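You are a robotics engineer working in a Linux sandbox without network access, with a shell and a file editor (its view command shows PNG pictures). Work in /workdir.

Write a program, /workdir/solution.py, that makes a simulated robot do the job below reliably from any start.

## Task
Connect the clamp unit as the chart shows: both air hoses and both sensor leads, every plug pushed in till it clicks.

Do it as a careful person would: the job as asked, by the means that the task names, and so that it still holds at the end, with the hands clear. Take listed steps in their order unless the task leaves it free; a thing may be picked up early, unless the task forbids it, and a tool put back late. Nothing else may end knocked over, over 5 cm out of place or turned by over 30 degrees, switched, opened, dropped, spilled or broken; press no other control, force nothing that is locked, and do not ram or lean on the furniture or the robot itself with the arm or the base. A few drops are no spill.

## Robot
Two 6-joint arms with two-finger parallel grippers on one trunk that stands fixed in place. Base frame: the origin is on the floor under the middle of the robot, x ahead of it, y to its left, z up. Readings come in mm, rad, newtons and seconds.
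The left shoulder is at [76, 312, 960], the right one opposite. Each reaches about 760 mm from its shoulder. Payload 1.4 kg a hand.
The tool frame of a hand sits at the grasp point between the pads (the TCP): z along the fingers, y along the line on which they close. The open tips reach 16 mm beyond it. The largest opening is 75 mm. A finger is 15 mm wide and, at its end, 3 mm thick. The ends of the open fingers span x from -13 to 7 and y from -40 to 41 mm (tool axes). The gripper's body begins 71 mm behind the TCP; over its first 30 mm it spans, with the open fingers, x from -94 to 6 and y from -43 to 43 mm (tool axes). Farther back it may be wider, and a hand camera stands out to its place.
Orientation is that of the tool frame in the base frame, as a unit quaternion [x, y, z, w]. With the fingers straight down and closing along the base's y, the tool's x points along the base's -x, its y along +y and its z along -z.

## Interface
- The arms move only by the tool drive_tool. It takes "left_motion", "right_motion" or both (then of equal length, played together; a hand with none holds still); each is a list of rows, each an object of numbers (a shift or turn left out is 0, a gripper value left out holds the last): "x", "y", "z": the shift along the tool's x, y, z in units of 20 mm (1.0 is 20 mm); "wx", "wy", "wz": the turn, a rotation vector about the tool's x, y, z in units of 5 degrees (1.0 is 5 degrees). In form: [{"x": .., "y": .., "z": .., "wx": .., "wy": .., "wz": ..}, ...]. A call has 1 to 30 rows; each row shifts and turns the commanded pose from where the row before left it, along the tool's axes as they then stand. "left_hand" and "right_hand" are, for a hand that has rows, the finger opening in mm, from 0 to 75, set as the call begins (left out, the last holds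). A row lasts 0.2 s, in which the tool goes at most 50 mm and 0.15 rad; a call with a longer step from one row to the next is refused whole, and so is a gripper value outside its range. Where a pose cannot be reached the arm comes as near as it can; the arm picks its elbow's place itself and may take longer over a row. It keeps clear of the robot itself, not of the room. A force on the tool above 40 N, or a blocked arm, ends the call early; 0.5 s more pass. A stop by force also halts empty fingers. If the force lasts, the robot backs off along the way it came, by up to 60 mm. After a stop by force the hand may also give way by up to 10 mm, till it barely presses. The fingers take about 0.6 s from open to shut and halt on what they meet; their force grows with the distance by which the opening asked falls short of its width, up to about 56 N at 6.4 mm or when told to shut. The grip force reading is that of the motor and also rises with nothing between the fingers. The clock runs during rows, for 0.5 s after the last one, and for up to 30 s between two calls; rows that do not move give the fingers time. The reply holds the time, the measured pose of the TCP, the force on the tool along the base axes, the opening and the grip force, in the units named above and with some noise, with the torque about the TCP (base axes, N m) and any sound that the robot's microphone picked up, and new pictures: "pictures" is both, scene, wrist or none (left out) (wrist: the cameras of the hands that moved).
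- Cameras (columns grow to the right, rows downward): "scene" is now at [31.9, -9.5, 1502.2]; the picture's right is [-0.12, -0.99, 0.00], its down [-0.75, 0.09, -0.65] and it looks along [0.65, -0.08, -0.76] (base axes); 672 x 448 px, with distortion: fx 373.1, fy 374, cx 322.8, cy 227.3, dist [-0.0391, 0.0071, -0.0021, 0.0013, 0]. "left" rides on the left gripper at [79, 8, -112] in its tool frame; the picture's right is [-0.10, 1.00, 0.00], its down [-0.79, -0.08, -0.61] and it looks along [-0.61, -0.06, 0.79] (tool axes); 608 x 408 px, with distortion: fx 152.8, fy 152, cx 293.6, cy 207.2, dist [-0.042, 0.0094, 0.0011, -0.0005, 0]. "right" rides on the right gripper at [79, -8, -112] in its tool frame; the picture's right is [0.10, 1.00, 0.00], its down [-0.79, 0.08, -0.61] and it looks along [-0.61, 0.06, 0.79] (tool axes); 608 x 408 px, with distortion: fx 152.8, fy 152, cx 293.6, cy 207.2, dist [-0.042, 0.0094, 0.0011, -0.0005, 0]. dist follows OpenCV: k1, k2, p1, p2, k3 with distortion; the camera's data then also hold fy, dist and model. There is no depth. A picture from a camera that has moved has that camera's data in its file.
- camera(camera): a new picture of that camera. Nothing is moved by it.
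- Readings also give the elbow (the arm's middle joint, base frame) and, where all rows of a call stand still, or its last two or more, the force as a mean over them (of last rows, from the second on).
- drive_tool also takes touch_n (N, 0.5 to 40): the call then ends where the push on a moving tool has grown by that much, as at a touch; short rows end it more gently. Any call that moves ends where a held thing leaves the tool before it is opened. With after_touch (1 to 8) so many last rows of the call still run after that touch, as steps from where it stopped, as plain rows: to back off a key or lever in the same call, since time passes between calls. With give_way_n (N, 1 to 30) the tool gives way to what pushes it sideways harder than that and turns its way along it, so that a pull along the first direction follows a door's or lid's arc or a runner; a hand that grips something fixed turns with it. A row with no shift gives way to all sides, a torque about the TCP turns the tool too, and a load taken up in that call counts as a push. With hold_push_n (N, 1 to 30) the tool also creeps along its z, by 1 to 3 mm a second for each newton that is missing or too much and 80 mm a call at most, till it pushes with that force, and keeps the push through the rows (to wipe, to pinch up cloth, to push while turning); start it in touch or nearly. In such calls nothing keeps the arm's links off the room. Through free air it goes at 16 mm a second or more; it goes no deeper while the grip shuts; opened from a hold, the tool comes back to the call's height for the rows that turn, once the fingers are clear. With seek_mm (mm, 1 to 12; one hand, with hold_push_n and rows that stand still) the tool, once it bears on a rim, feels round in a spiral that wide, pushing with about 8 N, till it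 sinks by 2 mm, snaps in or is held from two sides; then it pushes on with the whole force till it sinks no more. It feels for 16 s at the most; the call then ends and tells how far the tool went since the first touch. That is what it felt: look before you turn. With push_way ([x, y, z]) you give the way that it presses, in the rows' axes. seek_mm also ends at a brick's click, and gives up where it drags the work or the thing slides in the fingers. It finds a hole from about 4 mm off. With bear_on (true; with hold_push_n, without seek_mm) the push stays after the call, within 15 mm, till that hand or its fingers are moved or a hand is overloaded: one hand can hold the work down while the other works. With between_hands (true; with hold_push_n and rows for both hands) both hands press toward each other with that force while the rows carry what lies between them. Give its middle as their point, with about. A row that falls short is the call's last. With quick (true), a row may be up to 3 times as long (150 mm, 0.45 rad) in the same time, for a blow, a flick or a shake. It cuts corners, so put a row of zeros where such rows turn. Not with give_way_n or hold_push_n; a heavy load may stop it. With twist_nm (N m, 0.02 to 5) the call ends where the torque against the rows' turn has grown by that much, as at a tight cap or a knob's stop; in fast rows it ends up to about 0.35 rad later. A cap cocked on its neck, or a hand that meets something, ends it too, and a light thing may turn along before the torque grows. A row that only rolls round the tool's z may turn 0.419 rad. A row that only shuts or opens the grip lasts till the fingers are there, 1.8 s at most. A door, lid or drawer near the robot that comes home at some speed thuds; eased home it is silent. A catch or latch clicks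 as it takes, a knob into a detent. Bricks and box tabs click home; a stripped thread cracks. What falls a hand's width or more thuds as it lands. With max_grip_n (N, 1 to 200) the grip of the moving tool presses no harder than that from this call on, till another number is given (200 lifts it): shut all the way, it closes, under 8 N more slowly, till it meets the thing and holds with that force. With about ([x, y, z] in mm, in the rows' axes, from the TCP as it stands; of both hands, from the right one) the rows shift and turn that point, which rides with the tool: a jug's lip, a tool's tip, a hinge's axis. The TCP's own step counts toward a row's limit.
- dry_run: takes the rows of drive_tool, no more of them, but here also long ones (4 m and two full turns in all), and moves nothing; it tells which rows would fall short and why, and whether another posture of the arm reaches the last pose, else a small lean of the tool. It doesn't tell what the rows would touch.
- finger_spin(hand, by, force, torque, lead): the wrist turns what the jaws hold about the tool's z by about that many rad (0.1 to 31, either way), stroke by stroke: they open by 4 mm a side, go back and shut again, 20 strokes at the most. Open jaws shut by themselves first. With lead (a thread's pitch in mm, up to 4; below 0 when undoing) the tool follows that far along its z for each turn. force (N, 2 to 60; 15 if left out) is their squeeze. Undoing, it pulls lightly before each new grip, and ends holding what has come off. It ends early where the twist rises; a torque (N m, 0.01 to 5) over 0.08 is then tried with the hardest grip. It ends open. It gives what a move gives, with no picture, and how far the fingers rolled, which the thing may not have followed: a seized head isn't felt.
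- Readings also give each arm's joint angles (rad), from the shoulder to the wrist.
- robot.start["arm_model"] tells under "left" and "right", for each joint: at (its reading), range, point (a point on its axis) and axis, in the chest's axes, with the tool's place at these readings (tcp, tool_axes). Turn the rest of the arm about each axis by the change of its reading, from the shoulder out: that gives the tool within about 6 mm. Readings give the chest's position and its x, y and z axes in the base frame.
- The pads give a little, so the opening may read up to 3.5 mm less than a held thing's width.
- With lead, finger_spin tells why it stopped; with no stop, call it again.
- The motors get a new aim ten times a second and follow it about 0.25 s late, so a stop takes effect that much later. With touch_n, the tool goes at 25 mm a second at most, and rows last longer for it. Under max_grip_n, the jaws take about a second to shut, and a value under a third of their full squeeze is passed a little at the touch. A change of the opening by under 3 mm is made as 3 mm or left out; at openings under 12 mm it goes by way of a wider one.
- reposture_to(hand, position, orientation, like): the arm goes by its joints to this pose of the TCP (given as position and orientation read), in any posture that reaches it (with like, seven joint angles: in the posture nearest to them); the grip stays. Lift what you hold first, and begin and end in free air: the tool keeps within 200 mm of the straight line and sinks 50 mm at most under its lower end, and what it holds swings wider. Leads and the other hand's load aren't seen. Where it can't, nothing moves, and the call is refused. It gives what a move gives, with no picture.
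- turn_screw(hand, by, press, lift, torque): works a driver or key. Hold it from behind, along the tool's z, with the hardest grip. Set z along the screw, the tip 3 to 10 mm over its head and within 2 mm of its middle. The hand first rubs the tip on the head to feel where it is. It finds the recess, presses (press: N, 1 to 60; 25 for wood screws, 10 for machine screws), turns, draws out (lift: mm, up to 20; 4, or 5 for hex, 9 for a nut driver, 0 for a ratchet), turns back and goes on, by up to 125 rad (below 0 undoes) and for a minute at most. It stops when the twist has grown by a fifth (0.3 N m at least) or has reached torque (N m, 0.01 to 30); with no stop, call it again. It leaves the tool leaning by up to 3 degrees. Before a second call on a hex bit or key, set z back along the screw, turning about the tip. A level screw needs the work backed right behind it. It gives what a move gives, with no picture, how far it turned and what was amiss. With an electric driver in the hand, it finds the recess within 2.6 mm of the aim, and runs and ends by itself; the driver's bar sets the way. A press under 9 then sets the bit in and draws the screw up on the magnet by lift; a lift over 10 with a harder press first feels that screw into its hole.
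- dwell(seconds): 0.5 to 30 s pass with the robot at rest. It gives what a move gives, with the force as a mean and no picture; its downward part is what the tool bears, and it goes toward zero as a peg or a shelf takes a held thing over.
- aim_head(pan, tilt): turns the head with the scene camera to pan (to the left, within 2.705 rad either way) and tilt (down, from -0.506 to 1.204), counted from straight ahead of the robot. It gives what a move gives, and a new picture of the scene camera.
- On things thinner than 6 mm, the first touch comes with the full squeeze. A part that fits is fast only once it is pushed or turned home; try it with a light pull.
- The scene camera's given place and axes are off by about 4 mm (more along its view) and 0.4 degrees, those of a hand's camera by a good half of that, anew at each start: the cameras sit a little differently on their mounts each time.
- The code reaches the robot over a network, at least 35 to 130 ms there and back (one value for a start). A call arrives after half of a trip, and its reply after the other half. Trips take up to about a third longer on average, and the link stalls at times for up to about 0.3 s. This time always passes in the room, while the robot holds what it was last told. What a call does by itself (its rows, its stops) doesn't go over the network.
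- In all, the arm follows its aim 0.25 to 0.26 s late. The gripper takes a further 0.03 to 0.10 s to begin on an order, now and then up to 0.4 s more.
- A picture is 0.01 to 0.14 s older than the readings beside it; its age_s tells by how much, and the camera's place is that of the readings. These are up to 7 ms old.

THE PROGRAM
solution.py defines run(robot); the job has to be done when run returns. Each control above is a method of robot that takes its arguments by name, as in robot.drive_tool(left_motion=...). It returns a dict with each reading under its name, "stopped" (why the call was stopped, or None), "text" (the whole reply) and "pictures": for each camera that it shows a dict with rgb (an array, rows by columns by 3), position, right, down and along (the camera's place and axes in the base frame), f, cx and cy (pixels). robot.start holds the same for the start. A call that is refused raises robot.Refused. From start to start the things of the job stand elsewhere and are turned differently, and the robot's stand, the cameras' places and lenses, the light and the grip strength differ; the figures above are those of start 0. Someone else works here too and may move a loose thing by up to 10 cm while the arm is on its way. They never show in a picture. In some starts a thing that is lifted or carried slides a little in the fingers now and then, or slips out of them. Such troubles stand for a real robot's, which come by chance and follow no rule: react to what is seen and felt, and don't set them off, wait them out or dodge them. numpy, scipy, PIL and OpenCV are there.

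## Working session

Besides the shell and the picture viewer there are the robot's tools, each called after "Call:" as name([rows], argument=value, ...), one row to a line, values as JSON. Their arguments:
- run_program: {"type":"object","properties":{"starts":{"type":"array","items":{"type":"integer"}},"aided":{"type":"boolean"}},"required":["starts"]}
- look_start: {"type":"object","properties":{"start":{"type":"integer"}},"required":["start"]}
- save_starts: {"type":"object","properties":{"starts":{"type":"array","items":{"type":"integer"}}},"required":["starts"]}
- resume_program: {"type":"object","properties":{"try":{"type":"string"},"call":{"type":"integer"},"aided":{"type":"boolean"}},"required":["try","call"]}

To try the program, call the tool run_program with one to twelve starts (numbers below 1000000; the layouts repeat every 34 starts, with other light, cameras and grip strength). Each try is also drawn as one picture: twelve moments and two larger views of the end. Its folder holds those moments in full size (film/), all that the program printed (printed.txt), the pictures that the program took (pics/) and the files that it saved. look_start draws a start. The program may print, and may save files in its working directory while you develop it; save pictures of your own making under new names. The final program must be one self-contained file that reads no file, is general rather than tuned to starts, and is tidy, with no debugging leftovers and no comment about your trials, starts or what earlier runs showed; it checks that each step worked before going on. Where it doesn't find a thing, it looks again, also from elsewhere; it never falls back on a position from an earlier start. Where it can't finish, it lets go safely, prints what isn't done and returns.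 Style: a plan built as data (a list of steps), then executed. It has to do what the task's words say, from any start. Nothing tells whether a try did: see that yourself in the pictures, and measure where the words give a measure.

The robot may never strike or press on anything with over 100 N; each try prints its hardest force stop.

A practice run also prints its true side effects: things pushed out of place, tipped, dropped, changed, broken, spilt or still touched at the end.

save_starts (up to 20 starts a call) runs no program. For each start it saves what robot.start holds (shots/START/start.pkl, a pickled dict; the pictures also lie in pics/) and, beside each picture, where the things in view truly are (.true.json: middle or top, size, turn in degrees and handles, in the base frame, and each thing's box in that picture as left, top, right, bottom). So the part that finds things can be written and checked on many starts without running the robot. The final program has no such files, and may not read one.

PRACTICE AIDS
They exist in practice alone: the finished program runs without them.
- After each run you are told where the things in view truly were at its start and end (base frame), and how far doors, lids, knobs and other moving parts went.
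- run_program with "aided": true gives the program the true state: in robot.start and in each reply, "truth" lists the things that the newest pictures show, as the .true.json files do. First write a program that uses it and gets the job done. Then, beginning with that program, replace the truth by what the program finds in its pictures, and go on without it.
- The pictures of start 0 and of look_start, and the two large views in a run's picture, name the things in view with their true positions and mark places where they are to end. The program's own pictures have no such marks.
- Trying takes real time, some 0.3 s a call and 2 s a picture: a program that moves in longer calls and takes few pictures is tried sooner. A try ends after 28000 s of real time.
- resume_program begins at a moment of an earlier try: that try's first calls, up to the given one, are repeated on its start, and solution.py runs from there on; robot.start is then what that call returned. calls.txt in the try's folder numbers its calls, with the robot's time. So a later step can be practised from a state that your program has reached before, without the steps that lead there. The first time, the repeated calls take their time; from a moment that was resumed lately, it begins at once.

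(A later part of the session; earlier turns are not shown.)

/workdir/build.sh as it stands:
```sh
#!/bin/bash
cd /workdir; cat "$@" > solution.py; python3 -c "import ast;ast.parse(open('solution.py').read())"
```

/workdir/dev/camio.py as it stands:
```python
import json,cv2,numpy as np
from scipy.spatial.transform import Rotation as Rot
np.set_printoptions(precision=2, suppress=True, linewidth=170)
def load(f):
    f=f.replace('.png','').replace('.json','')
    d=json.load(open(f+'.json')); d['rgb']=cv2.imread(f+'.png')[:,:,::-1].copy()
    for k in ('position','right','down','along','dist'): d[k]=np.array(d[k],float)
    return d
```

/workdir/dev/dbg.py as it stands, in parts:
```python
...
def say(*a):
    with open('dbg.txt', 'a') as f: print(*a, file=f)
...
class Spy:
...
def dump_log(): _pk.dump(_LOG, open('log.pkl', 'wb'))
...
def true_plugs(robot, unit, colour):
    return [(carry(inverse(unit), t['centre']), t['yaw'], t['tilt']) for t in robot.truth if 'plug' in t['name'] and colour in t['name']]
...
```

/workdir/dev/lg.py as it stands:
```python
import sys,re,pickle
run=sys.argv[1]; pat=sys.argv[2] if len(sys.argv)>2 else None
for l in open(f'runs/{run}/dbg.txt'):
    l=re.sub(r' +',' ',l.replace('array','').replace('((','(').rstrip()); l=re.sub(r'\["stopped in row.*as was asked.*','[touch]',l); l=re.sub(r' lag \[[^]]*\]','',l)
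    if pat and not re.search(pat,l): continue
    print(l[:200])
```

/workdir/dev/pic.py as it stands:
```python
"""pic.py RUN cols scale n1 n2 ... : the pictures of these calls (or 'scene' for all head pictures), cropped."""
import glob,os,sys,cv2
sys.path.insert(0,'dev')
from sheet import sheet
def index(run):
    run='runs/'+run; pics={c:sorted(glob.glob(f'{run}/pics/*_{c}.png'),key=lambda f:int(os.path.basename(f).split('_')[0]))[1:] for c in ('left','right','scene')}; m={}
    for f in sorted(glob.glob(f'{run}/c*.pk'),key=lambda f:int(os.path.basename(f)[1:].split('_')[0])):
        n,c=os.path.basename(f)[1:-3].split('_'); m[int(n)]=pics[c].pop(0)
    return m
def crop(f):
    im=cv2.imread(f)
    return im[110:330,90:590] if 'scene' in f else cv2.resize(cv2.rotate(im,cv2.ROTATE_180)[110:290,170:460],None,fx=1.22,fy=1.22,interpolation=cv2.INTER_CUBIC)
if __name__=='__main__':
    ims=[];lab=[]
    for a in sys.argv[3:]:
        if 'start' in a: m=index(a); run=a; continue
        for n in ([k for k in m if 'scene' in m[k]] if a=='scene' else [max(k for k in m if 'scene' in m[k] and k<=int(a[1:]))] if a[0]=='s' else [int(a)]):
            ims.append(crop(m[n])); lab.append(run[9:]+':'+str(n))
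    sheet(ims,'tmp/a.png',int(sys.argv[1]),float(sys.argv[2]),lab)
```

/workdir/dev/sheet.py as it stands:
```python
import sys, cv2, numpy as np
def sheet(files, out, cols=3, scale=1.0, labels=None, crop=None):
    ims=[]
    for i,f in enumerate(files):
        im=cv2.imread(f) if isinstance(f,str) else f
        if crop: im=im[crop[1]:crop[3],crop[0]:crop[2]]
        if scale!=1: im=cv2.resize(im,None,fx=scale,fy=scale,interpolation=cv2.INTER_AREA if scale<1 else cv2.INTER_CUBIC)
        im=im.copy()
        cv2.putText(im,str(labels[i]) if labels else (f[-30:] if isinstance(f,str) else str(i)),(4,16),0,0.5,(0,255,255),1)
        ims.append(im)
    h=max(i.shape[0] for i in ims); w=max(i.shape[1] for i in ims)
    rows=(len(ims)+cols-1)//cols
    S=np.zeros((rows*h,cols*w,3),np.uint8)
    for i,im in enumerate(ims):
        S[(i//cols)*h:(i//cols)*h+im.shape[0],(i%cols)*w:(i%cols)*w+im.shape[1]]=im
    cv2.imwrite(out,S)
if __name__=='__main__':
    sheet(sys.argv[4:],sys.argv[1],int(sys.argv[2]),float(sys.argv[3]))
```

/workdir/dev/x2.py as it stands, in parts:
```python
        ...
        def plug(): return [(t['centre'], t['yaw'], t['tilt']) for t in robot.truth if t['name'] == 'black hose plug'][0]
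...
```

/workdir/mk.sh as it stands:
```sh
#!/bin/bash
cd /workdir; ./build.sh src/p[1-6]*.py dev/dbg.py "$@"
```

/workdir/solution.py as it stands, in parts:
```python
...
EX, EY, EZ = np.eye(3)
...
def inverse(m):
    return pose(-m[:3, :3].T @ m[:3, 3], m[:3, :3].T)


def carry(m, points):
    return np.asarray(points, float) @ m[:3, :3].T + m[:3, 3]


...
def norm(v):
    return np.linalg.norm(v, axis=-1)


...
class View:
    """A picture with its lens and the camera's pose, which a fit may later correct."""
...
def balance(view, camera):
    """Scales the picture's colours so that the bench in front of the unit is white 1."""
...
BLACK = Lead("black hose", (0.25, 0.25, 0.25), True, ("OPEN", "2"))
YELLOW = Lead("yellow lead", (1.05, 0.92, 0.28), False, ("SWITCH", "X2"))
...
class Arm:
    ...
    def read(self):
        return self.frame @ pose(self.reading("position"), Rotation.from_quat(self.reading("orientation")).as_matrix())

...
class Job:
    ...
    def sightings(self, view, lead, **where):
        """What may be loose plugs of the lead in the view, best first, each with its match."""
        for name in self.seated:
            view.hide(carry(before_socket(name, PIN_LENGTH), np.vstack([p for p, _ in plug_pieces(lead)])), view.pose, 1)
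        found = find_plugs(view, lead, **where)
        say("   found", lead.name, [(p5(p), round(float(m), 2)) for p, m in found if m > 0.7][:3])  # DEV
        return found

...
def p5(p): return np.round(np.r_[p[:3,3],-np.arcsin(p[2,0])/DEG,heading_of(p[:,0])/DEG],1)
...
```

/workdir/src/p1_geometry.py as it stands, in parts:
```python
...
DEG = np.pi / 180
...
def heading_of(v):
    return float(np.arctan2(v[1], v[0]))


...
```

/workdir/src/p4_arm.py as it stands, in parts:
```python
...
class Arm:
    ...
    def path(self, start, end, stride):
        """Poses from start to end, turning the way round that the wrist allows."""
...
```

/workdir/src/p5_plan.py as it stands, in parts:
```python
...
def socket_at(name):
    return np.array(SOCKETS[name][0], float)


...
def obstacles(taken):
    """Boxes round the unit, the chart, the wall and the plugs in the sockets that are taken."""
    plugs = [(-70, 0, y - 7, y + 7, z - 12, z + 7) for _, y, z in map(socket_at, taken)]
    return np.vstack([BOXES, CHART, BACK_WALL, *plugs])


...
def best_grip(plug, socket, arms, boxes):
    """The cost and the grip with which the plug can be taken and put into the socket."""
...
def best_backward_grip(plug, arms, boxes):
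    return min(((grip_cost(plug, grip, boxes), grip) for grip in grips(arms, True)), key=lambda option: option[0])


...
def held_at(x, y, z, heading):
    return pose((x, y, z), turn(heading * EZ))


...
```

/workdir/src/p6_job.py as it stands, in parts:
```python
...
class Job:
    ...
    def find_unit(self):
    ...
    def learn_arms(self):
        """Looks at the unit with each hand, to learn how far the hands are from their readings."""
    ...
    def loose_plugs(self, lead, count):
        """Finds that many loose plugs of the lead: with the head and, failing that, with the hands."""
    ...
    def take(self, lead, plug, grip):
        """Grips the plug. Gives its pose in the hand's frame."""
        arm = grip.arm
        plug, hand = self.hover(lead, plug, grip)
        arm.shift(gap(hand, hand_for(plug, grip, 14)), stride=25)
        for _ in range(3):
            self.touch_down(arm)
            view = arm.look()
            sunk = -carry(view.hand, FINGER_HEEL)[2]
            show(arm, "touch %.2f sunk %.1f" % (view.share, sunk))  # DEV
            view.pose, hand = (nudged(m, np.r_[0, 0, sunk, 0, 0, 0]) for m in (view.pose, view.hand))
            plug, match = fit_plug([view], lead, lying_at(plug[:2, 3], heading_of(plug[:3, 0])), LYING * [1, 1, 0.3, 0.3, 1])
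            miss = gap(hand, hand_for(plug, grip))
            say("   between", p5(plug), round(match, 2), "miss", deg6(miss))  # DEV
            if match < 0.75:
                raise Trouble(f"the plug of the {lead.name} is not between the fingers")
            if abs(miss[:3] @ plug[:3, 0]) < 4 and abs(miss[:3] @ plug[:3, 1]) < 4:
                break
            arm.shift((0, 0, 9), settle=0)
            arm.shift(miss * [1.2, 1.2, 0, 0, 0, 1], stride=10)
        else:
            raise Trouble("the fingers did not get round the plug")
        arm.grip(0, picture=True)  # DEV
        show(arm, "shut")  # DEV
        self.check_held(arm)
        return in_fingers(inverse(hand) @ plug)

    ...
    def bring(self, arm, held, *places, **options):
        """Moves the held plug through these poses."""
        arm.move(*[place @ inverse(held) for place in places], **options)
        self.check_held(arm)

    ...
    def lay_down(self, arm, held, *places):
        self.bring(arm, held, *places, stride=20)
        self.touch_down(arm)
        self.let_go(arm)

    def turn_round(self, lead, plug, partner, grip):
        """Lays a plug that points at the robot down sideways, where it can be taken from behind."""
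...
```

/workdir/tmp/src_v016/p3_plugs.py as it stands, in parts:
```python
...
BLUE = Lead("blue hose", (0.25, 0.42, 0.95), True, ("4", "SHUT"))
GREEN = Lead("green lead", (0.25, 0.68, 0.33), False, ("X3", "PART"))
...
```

View /workdir/tmp/a.png

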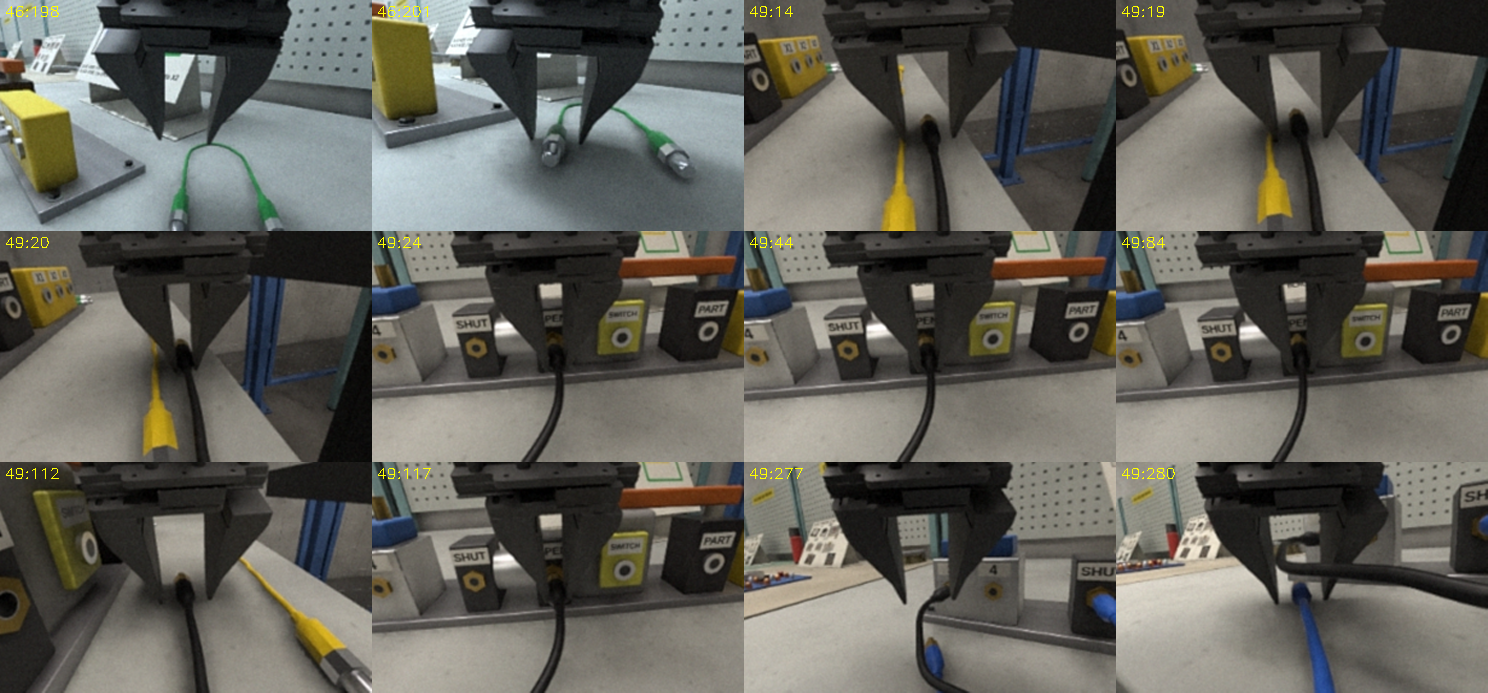

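```bash
cd /workdir; cat > dev/ins.py <<'E'
import re,sys,glob,numpy as np
num=lambda s:[float(v) for v in re.findall(r'-?\d+\.?\d*(?:e-?\d+)?',s)]
for f in sorted(glob.glob(f'runs/{sys.argv[1]}*/dbg.txt')):
    print(f[5:-8])
    for l in open(f):
        if l.startswith('plan'): name=l.split()[1]+' '+l.split()[3]
        elif l.startswith('   held'): held=num(l)[:3]
        elif ' front ' in l: fr=num(l.split('tip')[1])[:3]; feel=[]; push=[]
        elif 'feel' in l: feel.append(num(l))
        elif '  push' in l: push.append(num(l))
        elif 'eased' in l:
            c=[v[0] for v in feel if v[3]<feel[0][3]-2.5]
            print('  %-12s held %5.1f front %5.1f %4.1f %4.1f | feel %2d first %5s | '%(name,held[0],*fr,len(feel),'%.1f'%c[0] if c else '-')+' '.join('%.0f'%p[1] for p in push)+' | F %d %.0f'%(push[-1][0],-push[-1][4]),'yz',push[-1][2:4],l.split()[-1][0])
E
python3 dev/ins.py 018; for s in 41 55 46 57; do python3 dev/lg.py 018_start$s 'found (black|yellow|blue|green)|plan' | grep -B1 -E 'plan (black hose 2|yellow lead X2|blue hose SHUT|green lead PART)' | grep found | cut -c8-62; done
```

```text
018_start41
  black OPEN   held   0.4 front  -7.7  1.8  0.9 | feel  5 first  -1.9 | -1 -1 3 7 7 8 12 | F 21 19 yz [2.29, 2.4] T
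  black 2      held  -1.9 front  -6.9 -1.0  0.1 | feel  5 first   0.0 | 1 1 1 1 | F 12 16 yz [0.94, 0.51] F
  black 2      held  -1.9 front  -8.0 -1.4  1.3 | feel 10 first   0.5 | 3 7 7 8 8 9 12 | F 21 32 yz [-0.23, -1.22] T
  yellow SWITCH held  -4.8 front  -4.6 -0.3 -0.1 | feel  4 first     - | 5 10 11 12 13 18 | F 18 16 yz [-3.55, 0.95] T
  yellow X2    held  -1.6 front  -7.0  1.4 -0.7 | feel  5 first     - | 5 7 10 11 16 | F 15 16 yz [-1.75, 1.55] T
  blue 4       held  -0.1 front  -6.2  0.4  0.3 | feel  5 first   0.9 | 2 2 7 9 9 14 | F 18 17 yz [1.38, 2.34] T
  blue SHUT    held  -3.4 front  -3.9 -1.0  0.9 | feel  4 first     - | 4 6 10 10 11 15 | F 18 19 yz [1.2, 1.32] T
  green X3     held  -3.9 front  -4.2  1.3  0.9 | feel  3 first     - | 4 6 10 11 11 16 | F 18 16 yz [-0.85, 1.35] T
  green PART   held  -4.4 front  -4.4  1.0  1.8 | feel  5 first     - | 5 7 11 12 12 17 | F 18 18 yz [-2.25, 1.49] T
018_start46
  black OPEN   held   0.9 front  -6.0 -0.9  3.7 | feel  6 first  -0.3 | 1 3 8 8 8 9 14 | F 21 18 yz [4.02, 1.84] T
  black 2      held  -0.9 front  -9.1 -1.4 -0.9 | feel  6 first     - | 2 4 7 8 13 | F 15 17 yz [1.43, 1.87] T
  yellow SWITCH held  -3.5 front  -3.6 -0.8  2.6 | feel  4 first     - | 5 7 10 10 11 16 | F 18 16 yz [-2.42, 2.63] T
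  yellow X2    held  -1.5 front  -6.9  1.2 -1.6 | feel  7 first  -0.0 | 0 2 8 9 9 14 | F 18 15 yz [1.25, 3.38] T
  blue 4       held   0.1 front  -8.0 -0.4 -1.3 | feel  9 first   1.2 | 2 5 8 8 9 10 14 | F 21 21 yz [3.29, 2.32] T
  blue SHUT    held  -4.0 front  -3.4 -2.1  0.4 | feel  4 first     - | 5 6 10 11 12 13 17 | F 21 21 yz [3.39, 1.74] T
018_start49
  black OPEN   held  -5.1 front  -5.5  0.4  2.6 | feel 10 first  -5.3 | -2 -1 -1 1 | F 12 12 yz [1.65, -0.6] F
  black OPEN   held  -5.1 front  -6.0 -0.4  4.8 | feel 10 first  -6.4 | -2 -2 1 1 | F 12 15 yz [1.7, 0.5] F
  black OPEN   held  -5.1 front  -6.5  1.7 -1.8 | feel 10 first  -5.0 | -2 -2 -1 -1 | F 12 16 yz [1.06, -2.6] F
  black OPEN   held  -5.1 front  -5.8  0.2  7.0 | feel 10 first  -6.4 | -5 -4 -5 -4 | F 12 12 yz [1.45, 0.65] F
  black OPEN   held   0.2 front  -5.3  0.2  2.8 | feel 10 first     - | -4 -3 -4 -3 | F 12 9 yz [1.13, -1.41] F
  black OPEN   held   0.2 front  -7.7  1.9  1.9 | feel  7 first  -3.2 | -2 1 3 4 5 10 | F 18 20 yz [1.77, 3.4] T
  black 2      held  -1.4 front  -8.0 -0.9 -0.5 | feel  4 first  -1.6 | -1 5 6 7 6 7 10 | F 21 31 yz [1.89, -0.23] T
  yellow SWITCH held  -4.4 front  -4.9 -1.3  0.1 | feel  3 first     - | 4 6 10 10 11 16 | F 18 16 yz [-2.7, 1.51] T
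  yellow X2    held  -2.6 front  -6.0  0.5  0.0 | feel  6 first   0.8 | 2 7 9 9 9 13 | F 18 20 yz [-0.69, 1.54] T
  blue SHUT    held   0.2 front  -5.2 -0.0  0.6 | feel  6 first     - | 3 5 7 8 9 9 10 10 14 | F 25 30 yz [1.36, 1.98] T
  green X3     held   1.0 front  -4.8  1.2  0.3 | feel  4 first     - | 3 7 8 8 9 13 | F 18 24 yz [-0.76, 2.39] T
  green PART   held  -3.2 front  -5.0  0.5  0.5 | feel  3 first  -0.9 | 1 5 6 7 7 7 12 | F 21 23 yz [-2.2, 1.96] T
018_start50
  black OPEN   held  -0.4 front  -4.7 -1.2  6.1 | feel  5 first   0.2 | 1 2 4 8 9 10 15 | F 21 19 yz [3.66, 2.9] T
  black 2      held   0.7 front  -6.3  0.1  0.4 | feel  6 first  -1.2 | -1 -0 6 6 7 7 11 | F 21 23 yz [2.61, 1.58] T
  yellow SWITCH held  -2.1 front  -3.1  0.6  1.8 | feel  3 first     - | 4 6 9 9 10 15 | F 18 17 yz [-1.02, 2.24] T
  yellow X2    held  -1.4 front  -5.7  0.9  0.3 | feel  4 first     - | 3 8 9 9 10 14 | F 18 19 yz [1.63, 2.14] T
  blue 4       held  -3.8 front  -6.5 -0.5 -0.2 | feel  9 first   1.6 | 3 8 9 10 10 11 14 | F 21 26 yz [2.82, 1.69] T
  blue SHUT    held  -3.1 front  -6.2 -2.3 -0.9 | feel  5 first     - | 4 5 9 10 11 11 16 | F 21 18 yz [3.48, 2.58] T
  green X3     held  -2.6 front  -5.7  0.6  1.0 | feel  4 first  -0.3 | 3 5 7 9 9 14 | F 18 17 yz [2.88, 2.27] T
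  green PART   held  -4.8 front -13.0 -14.3 -6.6 | feel  5 first  -7.4 | 18 36 | F 8 3 yz [47.96, 29.84] F
018_start55
  black OPEN   held  -0.5 front  -4.8 -1.2  2.5 | feel  5 first  -1.3 | -1 2 5 6 7 8 12 | F 21 24 yz [3.32, 2.57] T
  black 2      held   1.2 front  -6.6 -0.7  0.0 | feel  6 first  -1.6 | -1 6 6 6 6 7 11 | F 21 28 yz [2.3, 1.32] T
  yellow SWITCH held  -2.2 front  -4.4 -0.8  2.1 | feel  5 first   1.3 | 2 5 8 9 10 10 14 | F 21 23 yz [-2.44, 2.34] T
  yellow X2    held  -1.6 front  -7.5  2.1 -1.0 | feel  6 first  -0.1 | 1 7 7 8 9 13 | F 18 19 yz [0.4, 2.38] T
  blue 4       held  -2.2 front  -6.2 -0.4  0.7 | feel  5 first     - | 2 5 8 8 9 14 | F 18 18 yz [3.39, 2.31] T
  blue SHUT    held  -2.0 front  -6.2 -0.5  0.4 | feel  7 first     - | 5 6 9 9 9 14 | F 18 18 yz [2.93, 1.16] T
  green X3     held   0.7 front  -6.2  0.3 -1.2 | feel  4 first   0.5 | 1 4 8 8 9 14 | F 18 16 yz [1.82, 2.53] T
  green PART   held  -0.4 front  -6.6  0.5  0.8 | feel  6 first   0.8 | 2 5 9 9 10 14 | F 18 17 yz [-1.43, 2.52] T
018_start57
  black OPEN   held  -1.1 front  -5.1 -0.7  3.4 | feel  5 first  -0.4 | 1 3 7 8 8 10 14 | F 21 25 yz [2.97, 1.83] T
  black 2      held  -0.7 front  -7.7 -0.3  0.1 | feel  5 first   0.3 | 1 3 5 8 9 9 14 | F 21 20 yz [1.64, 2.52] T
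  yellow SWITCH held  -3.1 front  -3.2 -0.7  1.4 | feel  4 first     - | 4 6 9 10 11 16 | F 18 14 yz [-2.02, 2.81] T
  yellow X2    held  -1.4 front  -5.2  1.0 -0.9 | feel  5 first     - | 2 8 9 9 10 14 | F 18 20 yz [2.55, 2.25] T
  blue 4       held  -0.4 front  -7.9  0.5 -0.9 | feel  6 first   1.7 | 2 6 9 10 10 15 | F 18 19 yz [1.11, 1.91] T
  blue SHUT    held  -3.7 front  -5.8 -1.0  0.3 | feel  7 first     - | 4 7 11 12 13 13 18 | F 21 23 yz [3.18, 2.08] T
  green X3     held  -2.0 front  -6.3  0.6 -1.4 | feel  5 first   0.7 | 2 7 7 8 8 12 | F 18 20 yz [2.36, 1.57] T
  green PART   held  -1.3 front  -5.1  1.2 -0.3 | feel  4 first   1.5 | 3 7 8 9 14 | F 15 15 yz [-0.59, 2.75] T
black hose [([-125.8, 335.8, 7.2, -0.6, 72.3]), 0.94)]
yellow lead [([-117.3, -289.7, 7.2, -0.2, -72.3]), 0.94
blue hose [([-53.3, 115.3, 7.2, 0. , -27.4]), 0.94)]
green lead [([ -66.5, -424.2, 7.3, -0.2, -37.3]), 0.96)
black hose [([-145.2, 331.9, 7.2, -0.6, 76.3]), 0.93)]
yellow lead [([-111.5, -288.6, 7.2, -0.2, -69.9]), 0.94
blue hose [([-31.4, 178.5, 7.2, -0.2, 13.1]), 0.94)]
green lead [([ -45.5, -425.7, 7.2, -0.1, -32.5]), 0.96)
black hose [([-131.2, 334.8, 7.2, -0.4, 73.7]), 0.93)]
yellow lead [([ -83.5, -288.5, 7.2, -0.2, -64.3]), 0.95
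blue hose [([-40. , 130.1, 7.2, 0.1, -16.8]), 0.94)]
black hose [([-125.9, 336.2, 7.2, -0.5, 72. ]), 0.92)]
yellow lead [([ -74.4, -294.4, 7.2, -0.2, -63.5]), 0.93
blue hose [([-31.3, 166.3, 7.2, 0.1, 6.3]), 0.92)]
green lead [([ -63.2, -432.2, 7.2, -0.2, -39.4]), 0.95)
```

```bash
cd /workdir; cat > dev/x6.py <<'E'
def run(robot):
    robot = Spy(robot); job = Job(robot)
    try:
        job.find_unit(); job.learn_arms()
        for lead, arm, socket, land in ((GREEN, job.arms[1], 'X3', -230), (BLUE, job.arms[0], '4', 225)):
            plugs = sorted(job.loose_plugs(lead, 2), key=lambda p: abs(p[1, 3]))
            grip = best_backward_grip(plugs[0], [arm], obstacles([]))[1]
            job.turn_round(lead, plugs[0], plugs[1], grip)
            plugs = sorted(job.loose_plugs(lead, 2), key=lambda p: -p[0, 3]); plug = plugs[0]
            grip = best_grip(plug, socket, [arm], obstacles([]))[1]
            held = job.take(lead, plug, grip); (x, y), h = plug[:2, 3], heading_of(plug[:3, 0])
            def go(x, y, z, h):
                job.bring(arm, held, held_at(x, y, z, h), stride=20, settle=3, pictures='both')
                say('STEP', robot.n, round(x), round(y), z, round(h / DEG), [(np.round(c), t, u) for c, t, u in true_plugs(robot, job.unit, lead.name.split()[0])])
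            go(x, y, 70, h); go(-30, y, 120, 0)
            for z in (180, 240, 300, 360): go(-50, y, z, 0)
            for z in (360, 300, 250, 200, 150, 100, 60): go(-50, land, z, 0)
            go(-53, socket_at(socket)[1], 50, 0)
            job.lay_down(arm, held, held_at(-70, socket_at(socket)[1], 20, 0))
    finally: dump_log()
E
sed -i 's/if match < 0.75:/if match < (0.45 if grip.backward else 0.75):/' src/p6_job.py; ./mk.sh dev/x6.py
```

```text
(no output)
```

Call:
run_program(starts=[41,46,50], aided=true)

```text
start 41: the program ran to its end; ended at 191 s after 90 calls; force stops 0; side effects: none; picture: runs/019_start41/film.png
truly, at the start (base frame, mm): blue air hose middle [565.0, 444.0, 744.0]; blue hose plug middle [464.0, 468.0, 747.0], turned -82.0 degrees; blue hose plug middle [475.0, 392.0, 747.0], turned -82.0 degrees; black air hose middle [332.0, 275.0, 744.0]; black hose plug middle [335.0, 465.0, 747.0], turned -1.0 degrees; black hose plug middle [330.0, 86.0, 747.0], turned -1.0 degrees; yellow sensor lead middle [352.0, -205.0, 744.0]; yellow sensor plug middle [381.0, -18.0, 747.0], turned -9.0 degrees; yellow sensor plug middle [322.0, -393.0, 747.0], turned -9.0 degrees; green sensor lead middle [551.0, -463.0, 744.0]; green sensor plug middle [498.0, -373.0, 747.0], turned -128.0 degrees; green sensor plug middle [451.0, -433.0, 747.0], turned -128.0 degrees
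truly, at the end (base frame, mm): blue air hose middle [279.0, 242.0, 740.0]; blue hose plug middle [312.0, 134.0, 749.0], turned 39.0 degrees; blue hose plug middle [392.0, 232.0, 748.0], turned 64.0 degrees; black air hose middle [337.0, 275.0, 744.0]; black hose plug middle [335.0, 464.0, 747.0], turned 0.0 degrees; black hose plug middle [333.0, 85.0, 747.0], turned -5.0 degrees; yellow sensor lead middle [366.0, -207.0, 744.0]; yellow sensor plug middle [381.0, -20.0, 747.0], turned -2.0 degrees; yellow sensor plug middle [322.0, -391.0, 747.0], turned -17.0 degrees; green sensor lead middle [273.0, -237.0, 741.0]; green sensor plug middle [385.0, -259.0, 748.0], turned 98.0 degrees; green sensor plug middle [351.0, -194.0, 748.0], turned 81.0 degrees

start 46: the program ran to its end; ended at 205 s after 96 calls; force stops 0; side effects: none; picture: runs/019_start46/film.png
truly, at the start (base frame, mm): blue air hose middle [680.0, 328.0, 744.0]; blue hose plug middle [582.0, 363.0, 747.0], turned -88.0 degrees; blue hose plug middle [585.0, 287.0, 747.0], turned -88.0 degrees; black air hose middle [402.0, 175.0, 744.0]; black hose plug middle [367.0, 362.0, 747.0], turned 10.0 degrees; black hose plug middle [436.0, -11.0, 747.0], turned 10.0 degrees; yellow sensor lead middle [433.0, -363.0, 744.0]; yellow sensor plug middle [451.0, -175.0, 747.0], turned -5.0 degrees; yellow sensor plug middle [414.0, -552.0, 747.0], turned -5.0 degrees; green sensor lead middle [696.0, -454.0, 744.0]; green sensor plug middle [595.0, -480.0, 747.0], turned -55.0 degrees; green sensor plug middle [639.0, -542.0, 747.0], turned -55.0 degrees
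truly, at the end (base frame, mm): blue air hose middle [329.0, 115.0, 743.0]; blue hose plug middle [402.0, 34.0, 747.0], turned 64.0 degrees; blue hose plug middle [437.0, 142.0, 748.0], turned 83.0 degrees; black air hose middle [402.0, 175.0, 744.0]; black hose plug middle [367.0, 361.0, 747.0], turned 10.0 degrees; black hose plug middle [437.0, -11.0, 747.0], turned 8.0 degrees; yellow sensor lead middle [450.0, -290.0, 744.0]; yellow sensor plug middle [456.0, -101.0, 747.0], turned 4.0 degrees; yellow sensor plug middle [425.0, -478.0, 747.0], turned -8.0 degrees; green sensor lead middle [347.0, -373.0, 744.0]; green sensor plug middle [453.0, -372.0, 751.0], turned 115.0 degrees; green sensor plug middle [423.0, -310.0, 748.0], turned 102.0 degrees

start 50: the program ran to its end; ended at 189 s after 87 calls; force stops 0; side effects: none; picture: runs/019_start50/film.png
truly, at the start (base frame, mm): blue air hose middle [532.0, 237.0, 744.0]; blue hose plug middle [455.0, 299.0, 747.0], turned -113.0 degrees; blue hose plug middle [425.0, 230.0, 747.0], turned -113.0 degrees; black air hose middle [354.0, 47.0, 744.0]; black hose plug middle [314.0, 232.0, 747.0], turned 12.0 degrees; black hose plug middle [394.0, -138.0, 747.0], turned 12.0 degrees; yellow sensor lead middle [323.0, -283.0, 744.0]; yellow sensor plug middle [332.0, -94.0, 747.0], turned -3.0 degrees; yellow sensor plug middle [314.0, -472.0, 747.0], turned -3.0 degrees; green sensor lead middle [483.0, -576.0, 744.0]; green sensor plug middle [409.0, -504.0, 747.0], turned -113.0 degrees; green sensor plug middle [379.0, -574.0, 747.0], turned -113.0 degrees
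truly, at the end (base frame, mm): blue air hose middle [277.0, 58.0, 743.0]; blue hose plug middle [354.0, -17.0, 748.0], turned 60.0 degrees; blue hose plug middle [385.0, 92.0, 748.0], turned 81.0 degrees; black air hose middle [358.0, 48.0, 744.0]; black hose plug middle [314.0, 232.0, 747.0], turned 13.0 degrees; black hose plug middle [394.0, -138.0, 747.0], turned 8.0 degrees; yellow sensor lead middle [330.0, -283.0, 743.0]; yellow sensor plug middle [332.0, -94.0, 747.0], turned -3.0 degrees; yellow sensor plug middle [314.0, -471.0, 747.0], turned -8.0 degrees; green sensor lead middle [277.0, -413.0, 739.0]; green sensor plug middle [390.0, -393.0, 749.0], turned 115.0 degrees; green sensor plug middle [314.0, -320.0, 748.0], turned 128.0 degrees; connection chart middle [770.0, -100.0, 903.0], turned -85.0 degrees
```

```bash
cd /workdir; for s in 41 46; do python3 dev/lg.py 019_start$s STEP | cut -c6-; done; python3 dev/lg.py 019_start50 STEP | cut -c6- | head -14; python3 - <<'E'
import sys,re,cv2; sys.path.insert(0,'dev')
import glob,os
from sheet import sheet
run='runs/019_start41'
sc=sorted(glob.glob(run+'/pics/*_scene.png')); cs=sorted(glob.glob(run+'/c*_scene.pk')); m={int(os.path.basename(c)[1:4]):p for c,p in zip(cs,sc[1:])}
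ns=[int(l.split()[1]) for l in open(run+'/dbg.txt') if l.startswith('STEP')]
ims=[cv2.imread(m[ns[i]])[90:400,330:630] for i in (1,3,5,7,9,10,11,13)]+[cv2.imread(m[ns[i]])[90:400,60:360] for i in (15,17,19,21,23,24,27)]
sheet(ims,'tmp/a.png',5,1.0)
E
```

```text
29 61 -437 70 81 [([ 67., -429., 64.]), 171.0, 90), ([ -36., -435., 7.]), -172.0, 90)]
30 -30 -437 120 0 [([ -28., -431., 116.]), 90.0, 90), ([ -48., -373., 8.]), -69.0, 89)]
31 -50 -437 180 0 [([ -43., -431., 175.]), 89.0, 91), ([ -46., -367., 11.]), -130.0, 77)]
32 -50 -437 240 0 [([ -42., -432., 236.]), 89.0, 91), ([ -49., -369., 19.]), -129.0, 56)]
33 -50 -437 300 0 [([ -44., -432., 299.]), 89.0, 91), ([-226., -392., 36.]), -78.0, 26)]
34 -50 -437 360 0 [([ -43., -435., 358.]), 89.0, 91), ([-153., -392., 79.]), -92.0, 12)]
35 -50 -230 360 0 [([ -44., -223., 359.]), 90.0, 92), ([-136., -233., 71.]), -85.0, 2)]
36 -50 -230 300 0 [([ -47., -225., 295.]), 90.0, 90), ([-143., -223., 29.]), -106.0, 11)]
37 -50 -230 250 0 [([ -46., -224., 244.]), 91.0, 90), ([-151., -221., 27.]), -136.0, 28)]
38 -50 -230 200 0 [([ -47., -225., 196.]), 90.0, 90), ([-139., -207., 24.]), 160.0, 41)]
39 -50 -230 150 0 [([ -47., -225., 146.]), 90.0, 90), ([-126., -207., 15.]), 176.0, 67)]
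40 -50 -230 100 0 [([ -46., -225., 97.]), 90.0, 90), ([-121., -207., 9.]), 111.0, 82)]
41 -50 -230 60 0 [([ -47., -225., 56.]), 90.0, 90), ([-114., -206., 7.]), 61.0, 90)]
42 -53 -275 50 0 [([ -52., -271., 44.]), 90.0, 90), ([-110., -207., 8.]), 81.0, 91)]
73 64 447 70 -72 [([-33., 436., 7.]), -1.0, 90), ([ 68., 447., 64.]), 19.0, 90)]
74 -30 447 120 0 [([-42., 367., 11.]), 70.0, 74), ([-18., 450., 114.]), 89.0, 91)]
75 -50 447 180 0 [([-70., 379., 18.]), 57.0, 55), ([-38., 453., 175.]), 90.0, 92)]
76 -50 447 240 0 [([-108., 411., 26.]), 41.0, 29), ([-38., 453., 235.]), 90.0, 92)]
77 -50 447 300 0 [([-137., 408., 64.]), 10.0, 19), ([-39., 453., 298.]), 90.0, 93)]
78 -50 447 360 0 [([-135., 408., 126.]), 11.0, 20), ([-40., 454., 360.]), 90.0, 93)]
79 -50 225 360 0 [([-129., 185., 124.]), 13.0, 22), ([-43., 230., 357.]), 89.0, 92)]
80 -50 225 300 0 [([-131., 181., 64.]), 14.0, 23), ([-44., 231., 294.]), 89.0, 91)]
81 -50 225 250 0 [([-144., 182., 27.]), 22.0, 23), ([-44., 231., 245.]), 89.0, 91)]
82 -50 225 200 0 [([-143., 174., 26.]), 45.0, 29), ([-43., 232., 199.]), 89.0, 92)]
83 -50 225 150 0 [([-146., 171., 24.]), 60.0, 38), ([-42., 232., 147.]), 89.0, 92)]
84 -50 225 100 0 [([-146., 123., 9.]), 32.0, 82), ([-41., 233., 96.]), 90.0, 91)]
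85 -50 225 60 0 [([-146., 122., 7.]), 36.0, 90), ([-41., 234., 58.]), 90.0, 91)]
86 -53 225 50 0 [([-146., 122., 8.]), 36.0, 91), ([-43., 234., 48.]), 90.0, 91)]
33 -48 -478 70 25 [([ -40., -471., 64.]), -62.0, 90), ([-159., -525., -171.]), -139.0, 6)]
34 -30 -478 120 0 [([ -23., -474., 114.]), -89.0, 90), ([-173., -495., -133.]), -146.0, 3)]
35 -50 -478 180 0 [([ -40., -476., 175.]), -89.0, 90), ([-182., -488., -90.]), -154.0, 3)]
36 -50 -478 240 0 [([ -39., -476., 240.]), -89.0, 91), ([-189., -482., -24.]), -157.0, 9)]
37 -50 -478 300 0 [([ -41., -477., 300.]), -89.0, 90), ([-126., -482., 29.]), -156.0, 6)]
38 -50 -478 360 0 [([ -48., -474., 347.]), -82.0, 94), ([-139., -469., 68.]), -158.0, 4)]
39 -50 -230 360 0 [([ -40., -225., 358.]), -87.0, 91), ([-129., -223., 81.]), -155.0, 4)]
40 -50 -230 300 0 [([ -44., -225., 295.]), -90.0, 90), ([-116., -228., 29.]), -155.0, 13)]
41 -50 -230 250 0 [([ -44., -225., 246.]), -90.0, 90), ([-125., -229., 27.]), -153.0, 30)]
42 -50 -230 200 0 [([ -44., -225., 200.]), -89.0, 90), ([-132., -229., 23.]), -148.0, 46)]
43 -50 -230 150 0 [([ -42., -225., 150.]), -89.0, 90), ([ -89., -231., 10.]), -110.0, 80)]
44 -50 -230 100 0 [([ -43., -225., 100.]), -89.0, 90), ([ -89., -230., 10.]), -110.0, 80)]
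45 -50 -230 60 0 [([ -43., -225., 59.]), -89.0, 90), ([ -89., -230., 10.]), -110.0, 80)]
46 -53 -275 50 0 [([ -46., -272., 48.]), -91.0, 90), ([ -86., -235., 8.]), 84.0, 92)]
77 48 463 70 -81 [([-18., 451., 7.]), 9.0, 90), ([ 46., 459., 65.]), 8.0, 90)]
78 -30 463 120 0 [([-39., 405., 11.]), 83.0, 74), ([-31., 461., 117.]), 88.0, 90)]
79 -50 463 180 0 [([-79., 397., 19.]), 62.0, 54), ([-48., 458., 177.]), 88.0, 90)]
80 -50 463 240 0 [([-134., 402., 26.]), 24.0, 28), ([-47., 459., 238.]), 88.0, 91)]
81 -50 463 300 0 [([-147., 411., 73.]), 11.0, 21), ([-47., 459., 301.]), 88.0, 91)]
82 -50 463 360 0 [([-153., 407., 134.]), 9.0, 20), ([-47., 461., 361.]), 88.0, 91)]
83 -50 225 360 0 [([-129., 192., 127.]), 15.0, 23), ([-51., 225., 359.]), 88.0, 91)]
84 -50 225 300 0 [([-132., 166., 75.]), 21.0, 27), ([-54., 226., 295.]), 89.0, 90)]
85 -50 225 250 0 [([-145., 182., 27.]), 21.0, 24), ([-54., 226., 244.]), 89.0, 90)]
86 -50 225 200 0 [([-121., 163., 24.]), 49.0, 39), ([-53., 225., 198.]), 89.0, 90)]
87 -50 225 150 0 [([-113., 156., 19.]), 62.0, 55), ([-54., 225., 149.]), 89.0, 90)]
88 -50 225 100 0 [([-113., 153., 11.]), 67.0, 73), ([-54., 226., 99.]), 89.0, 90)]
89 -50 225 60 0 [([-106., 119., 7.]), 59.0, 90), ([-55., 226., 59.]), 89.0, 90)]
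90 -53 225 50 0 [([-106., 119., 7.]), 59.0, 90), ([-57., 227., 49.]), 89.0, 90)]
31 -17 -426 70 54 [([ -21., -426., 62.]), 145.0, 90), ([-139., -392., 7.]), 172.0, 90)]
32 -30 -426 120 0 [([ -34., -430., 115.]), 91.0, 90), ([-134., -345., 7.]), 154.0, 90)]
33 -50 -426 180 0 [([ -51., -429., 175.]), 90.0, 90), ([-129., -325., 11.]), -139.0, 76)]
34 -50 -426 240 0 [([ -52., -430., 236.]), 90.0, 90), ([-124., -321., 21.]), -128.0, 52)]
35 -50 -426 300 0 [([ -51., -431., 299.]), 90.0, 90), ([-145., -427., 29.]), -101.0, 8)]
36 -50 -426 360 0 [([ -52., -430., 353.]), 89.0, 92), ([-131., -416., 66.]), -91.0, 7)]
37 -50 -230 360 0 [([ -54., -231., 356.]), 91.0, 89), ([-139., -237., 70.]), -86.0, 3)]
38 -50 -230 300 0 [([ -54., -231., 297.]), 91.0, 89), ([-153., -222., 33.]), -112.0, 10)]
39 -50 -230 250 0 [([ -54., -232., 247.]), 91.0, 89), ([-162., -220., 29.]), -153.0, 26)]
40 -50 -230 200 0 [([ -52., -233., 199.]), 91.0, 89), ([-162., -220., 29.]), -153.0, 26)]
41 -50 -230 150 0 [([ -51., -233., 151.]), 91.0, 90), ([-162., -220., 29.]), -153.0, 26)]
42 -50 -230 100 0 [([ -51., -233., 100.]), 91.0, 90), ([-162., -220., 29.]), -154.0, 26)]
43 -50 -230 60 0 [([ -49., -233., 62.]), 90.0, 90), ([-164., -211., 7.]), 101.0, 92)]
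44 -53 -275 50 0 [([ -56., -279., 50.]), 89.0, 90), ([-164., -211., 7.]), 101.0, 92)]
```

```bash
cd /workdir; export OMP_NUM_THREADS=1 OPENBLAS_NUM_THREADS=1; cat > dev/heads.py <<'E'
"""Caches the head pictures of aided runs with the true plugs (unit frame): tmp/heads_RUN.pk"""
import pickle,sys,glob,os; sys.path.insert(0,'dev')
exec(''.join(open(f).read() for f in sorted(glob.glob('src/p[1-3]*'))))
from camio import load
from pic import index
for run in sys.argv[1:]:
    L=pickle.load(open(f'runs/{run}/log.pkl','rb')); m=index(run); U=None; out=[]
    for n,f in m.items():
        if 'scene' not in f: continue
        if U is None: v=View(load(f)); U=find_unit(v); cam=v.pose
        T=L[n-1][2].get('truth') or []
        out.append((n,f,[(t['name'].split()[0],carry(inverse(U),t['centre']),t['yaw'],t['tilt']) for t in T if 'plug' in t['name']]))
    pickle.dump((U,cam,out),open(f'tmp/heads_{run}.pk','wb'))
E
cat > dev/t_heads.py <<'E'
import pickle,sys,glob,os; sys.path.insert(0,'dev')
exec(open('solution.py').read())
from camio import load
say=lambda *a:None
tp=[];fp=[]
for f in sorted(glob.glob(f'tmp/heads_{sys.argv[1]}*.pk')):
    U,cam,out=pickle.load(open(f,'rb')); last={}
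    for n,pf,T in out:
        job=Job.__new__(Job); job.seated={}
        for lead in (BLACK,YELLOW,BLUE,GREEN):
            for nm,c,_,_ in T:
                for s in lead.sockets:
                    if nm==lead.name.split()[0] and norm(c-socket_at(s)+18*EX)<22: job.seated[s]=lead
        for lead in (BLACK,YELLOW,BLUE,GREEN):
            t=[c for nm,c,_,_ in T if nm==lead.name.split()[0] and c[2]<30]
            if sum(s in job.seated for s in lead.sockets)==0 and lead is not next(l for l in (BLACK,YELLOW,BLUE,GREEN) if l not in job.seated.values()): continue
            key=(np.round(np.array(t)/5).tolist(),len(job.seated) if t else 0)
            if last.get(lead)==key: continue
            last[lead]=key
            v=View(load(pf)); balance(v,cam); v.pose=cam
            found=job.sightings(v,lead)
            for c in t:
                m=max([m for p,m in found if norm(carry(p,4.5*EX)-c)<20],default=0); tp.append(m)
                if m<0.91: print('low ',f[10:-3],n,lead.name,np.round(c),round(m,2))
            for p,m in found:
                if all(norm(carry(p,4.5*EX)-c)>=20 for c in t):
                    fp.append(m)
                    if m>0.84: print('false',f[10:-3],n,lead.name,p5(p),round(m,2))
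print(len(tp),np.percentile(tp,[0,5,25,50]),len(fp),np.sort(fp)[::-1][:20])
E
./mk.sh; python3 dev/heads.py 018_start41 018_start46 018_start49 018_start50 018_start55 018_start57; time python3 dev/t_heads.py 018; grep -h ' touch ' runs/018*/dbg.txt | awk '{print $5}' | sort -n | tr '\n' ' '
```

```text
false 018_start41 112 yellow lead [-53.  -13.9   7.2  -0.1  16.5] 0.9
false 018_start41 138 yellow lead [ -52.6 -235.4    7.2    0.   -30.1] 0.9
false 018_start41 250 green lead [ -48.  -290.     7.2    0.1   -5.9] 0.87
false 018_start41 277 green lead [-121.  -192.2    7.2   -0.5  134. ] 0.87
false 018_start41 277 green lead [ -49.5 -277.1    7.2    0.1  -50.1] 0.87
false 018_start46 94 yellow lead [-50.2 -19.1   7.2   0.1  16.3] 0.91
false 018_start46 123 yellow lead [-52.4 -20.5   7.2  -0.1  22.5] 0.89
false 018_start46 123 yellow lead [ -53.5 -238.5    7.2   -0.2  -34.5] 0.88
false 018_start49 214 yellow lead [-52.5 -13.1   7.2  -0.1  15. ] 0.91
false 018_start49 242 yellow lead [-45.  -12.6   7.2  -0.1  18.2] 0.91
false 018_start49 242 yellow lead [ -53.  -234.3    7.2   -0.1  -29.8] 0.9
low  018_start49 354 green lead [ -48. -322.    7.] 0.88
false 018_start49 399 green lead [ -45.8 -122.4    7.2    0.1   70.8] 0.85
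false 018_start50 121 yellow lead [ -56.7 -240.9    7.2    0.   -32.8] 0.89
low  018_start50 241 green lead [ -39. -230.    7.] 0.89
low  018_start50 290 yellow lead [ -27. -227.    7.] 0
false 018_start50 290 yellow lead [ -21.6 -137.5    7.2   -0.1  -28.7] 0.86
low  018_start50 290 green lead [ -43. -114.    8.] 0.79
low  018_start50 302 yellow lead [ -33. -238.    7.] 0
false 018_start50 302 yellow lead [ -27.8 -147.8    7.2    0.2   92.3] 0.89
false 018_start50 302 green lead [ -38.1 -297.1    7.2   -0.1  -15.5] 0.85
false 018_start55 124 yellow lead [ -54.8 -240.     7.2   -0.1  -32.5] 0.91
false 018_start55 263 green lead [-121.5 -193.     7.1   -0.6  134.4] 0.88
false 018_start55 263 green lead [ -49.6 -128.2    7.2    0.1   51.2] 0.88
low  018_start57 3 black hose [-155.  461.    7.] 0.91
low  018_start57 3 black hose [-60.  94.   7.] 0.91
false 018_start57 96 yellow lead [-42.2 -20.9   7.2  -0.1  14.3] 0.91
false 018_start57 123 yellow lead [ -46.6 -246.1    7.2   -0.   -26.6] 0.89
false 018_start57 165 green lead [ 309.9 -386.9    7.2   -0.3  -74.5] 0.86
false 018_start57 195 green lead [ 309.9 -386.7    7.2   -0.3  -74.7] 0.86
false 018_start57 208 green lead [ 309.7 -386.7    7.2   -0.3  -74.9] 0.85
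false 018_start57 241 green lead [ 308.  -384.2    7.3   -0.4  -80.8] 0.86
false 018_start57 266 green lead [-122.3 -191.9    7.2   -0.7  134. ] 0.87
false 018_start57 266 green lead [ 307.9 -384.1    7.3   -0.4  -81.6] 0.87
134 [0.   0.91 0.93 0.94] 314 [0.91 0.91 0.91 0.91 0.91 0.9  0.9  0.9  0.89 0.89 0.89 0.89 0.88 0.88 0.88 0.87 0.87 0.87 0.87 0.87]
-4.4 -2.7 -2.7 -2.6 -2.2 -2.2 -2.1 -2.1 -2.0 -2.0 -1.5 -1.5 -1.5 -1.5 -1.5 -1.5 -1.4 -1.4 -1.4 -1.4 -1.3 -1.1 -1.1 -1.1 -1.0 -1.0 -1.0 -0.9 -0.8 -0.8 -0.8 -0.7 -0.7 -0.7 -0.7 -0.6 -0.6 -0.6 -0.6 -0.6 -0.6 -0.6 -0.5 -0.4 -0.4 -0.4 -0.3 -0.3 -0.3 -0.3 -0.3 -0.3 -0.3 -0.2 -0.2 -0.2 -0.2 -0.1 -0.1 -0.1 -0.1 -0.0 0.0 0.1 0.2 0.2 0.2 0.2 0.2 0.3 0.4 0.5 0.6 0.6 1.1 1.2 1.6 
real	1m46.409s
user	1m39.201s
sys	0m1.586s
```

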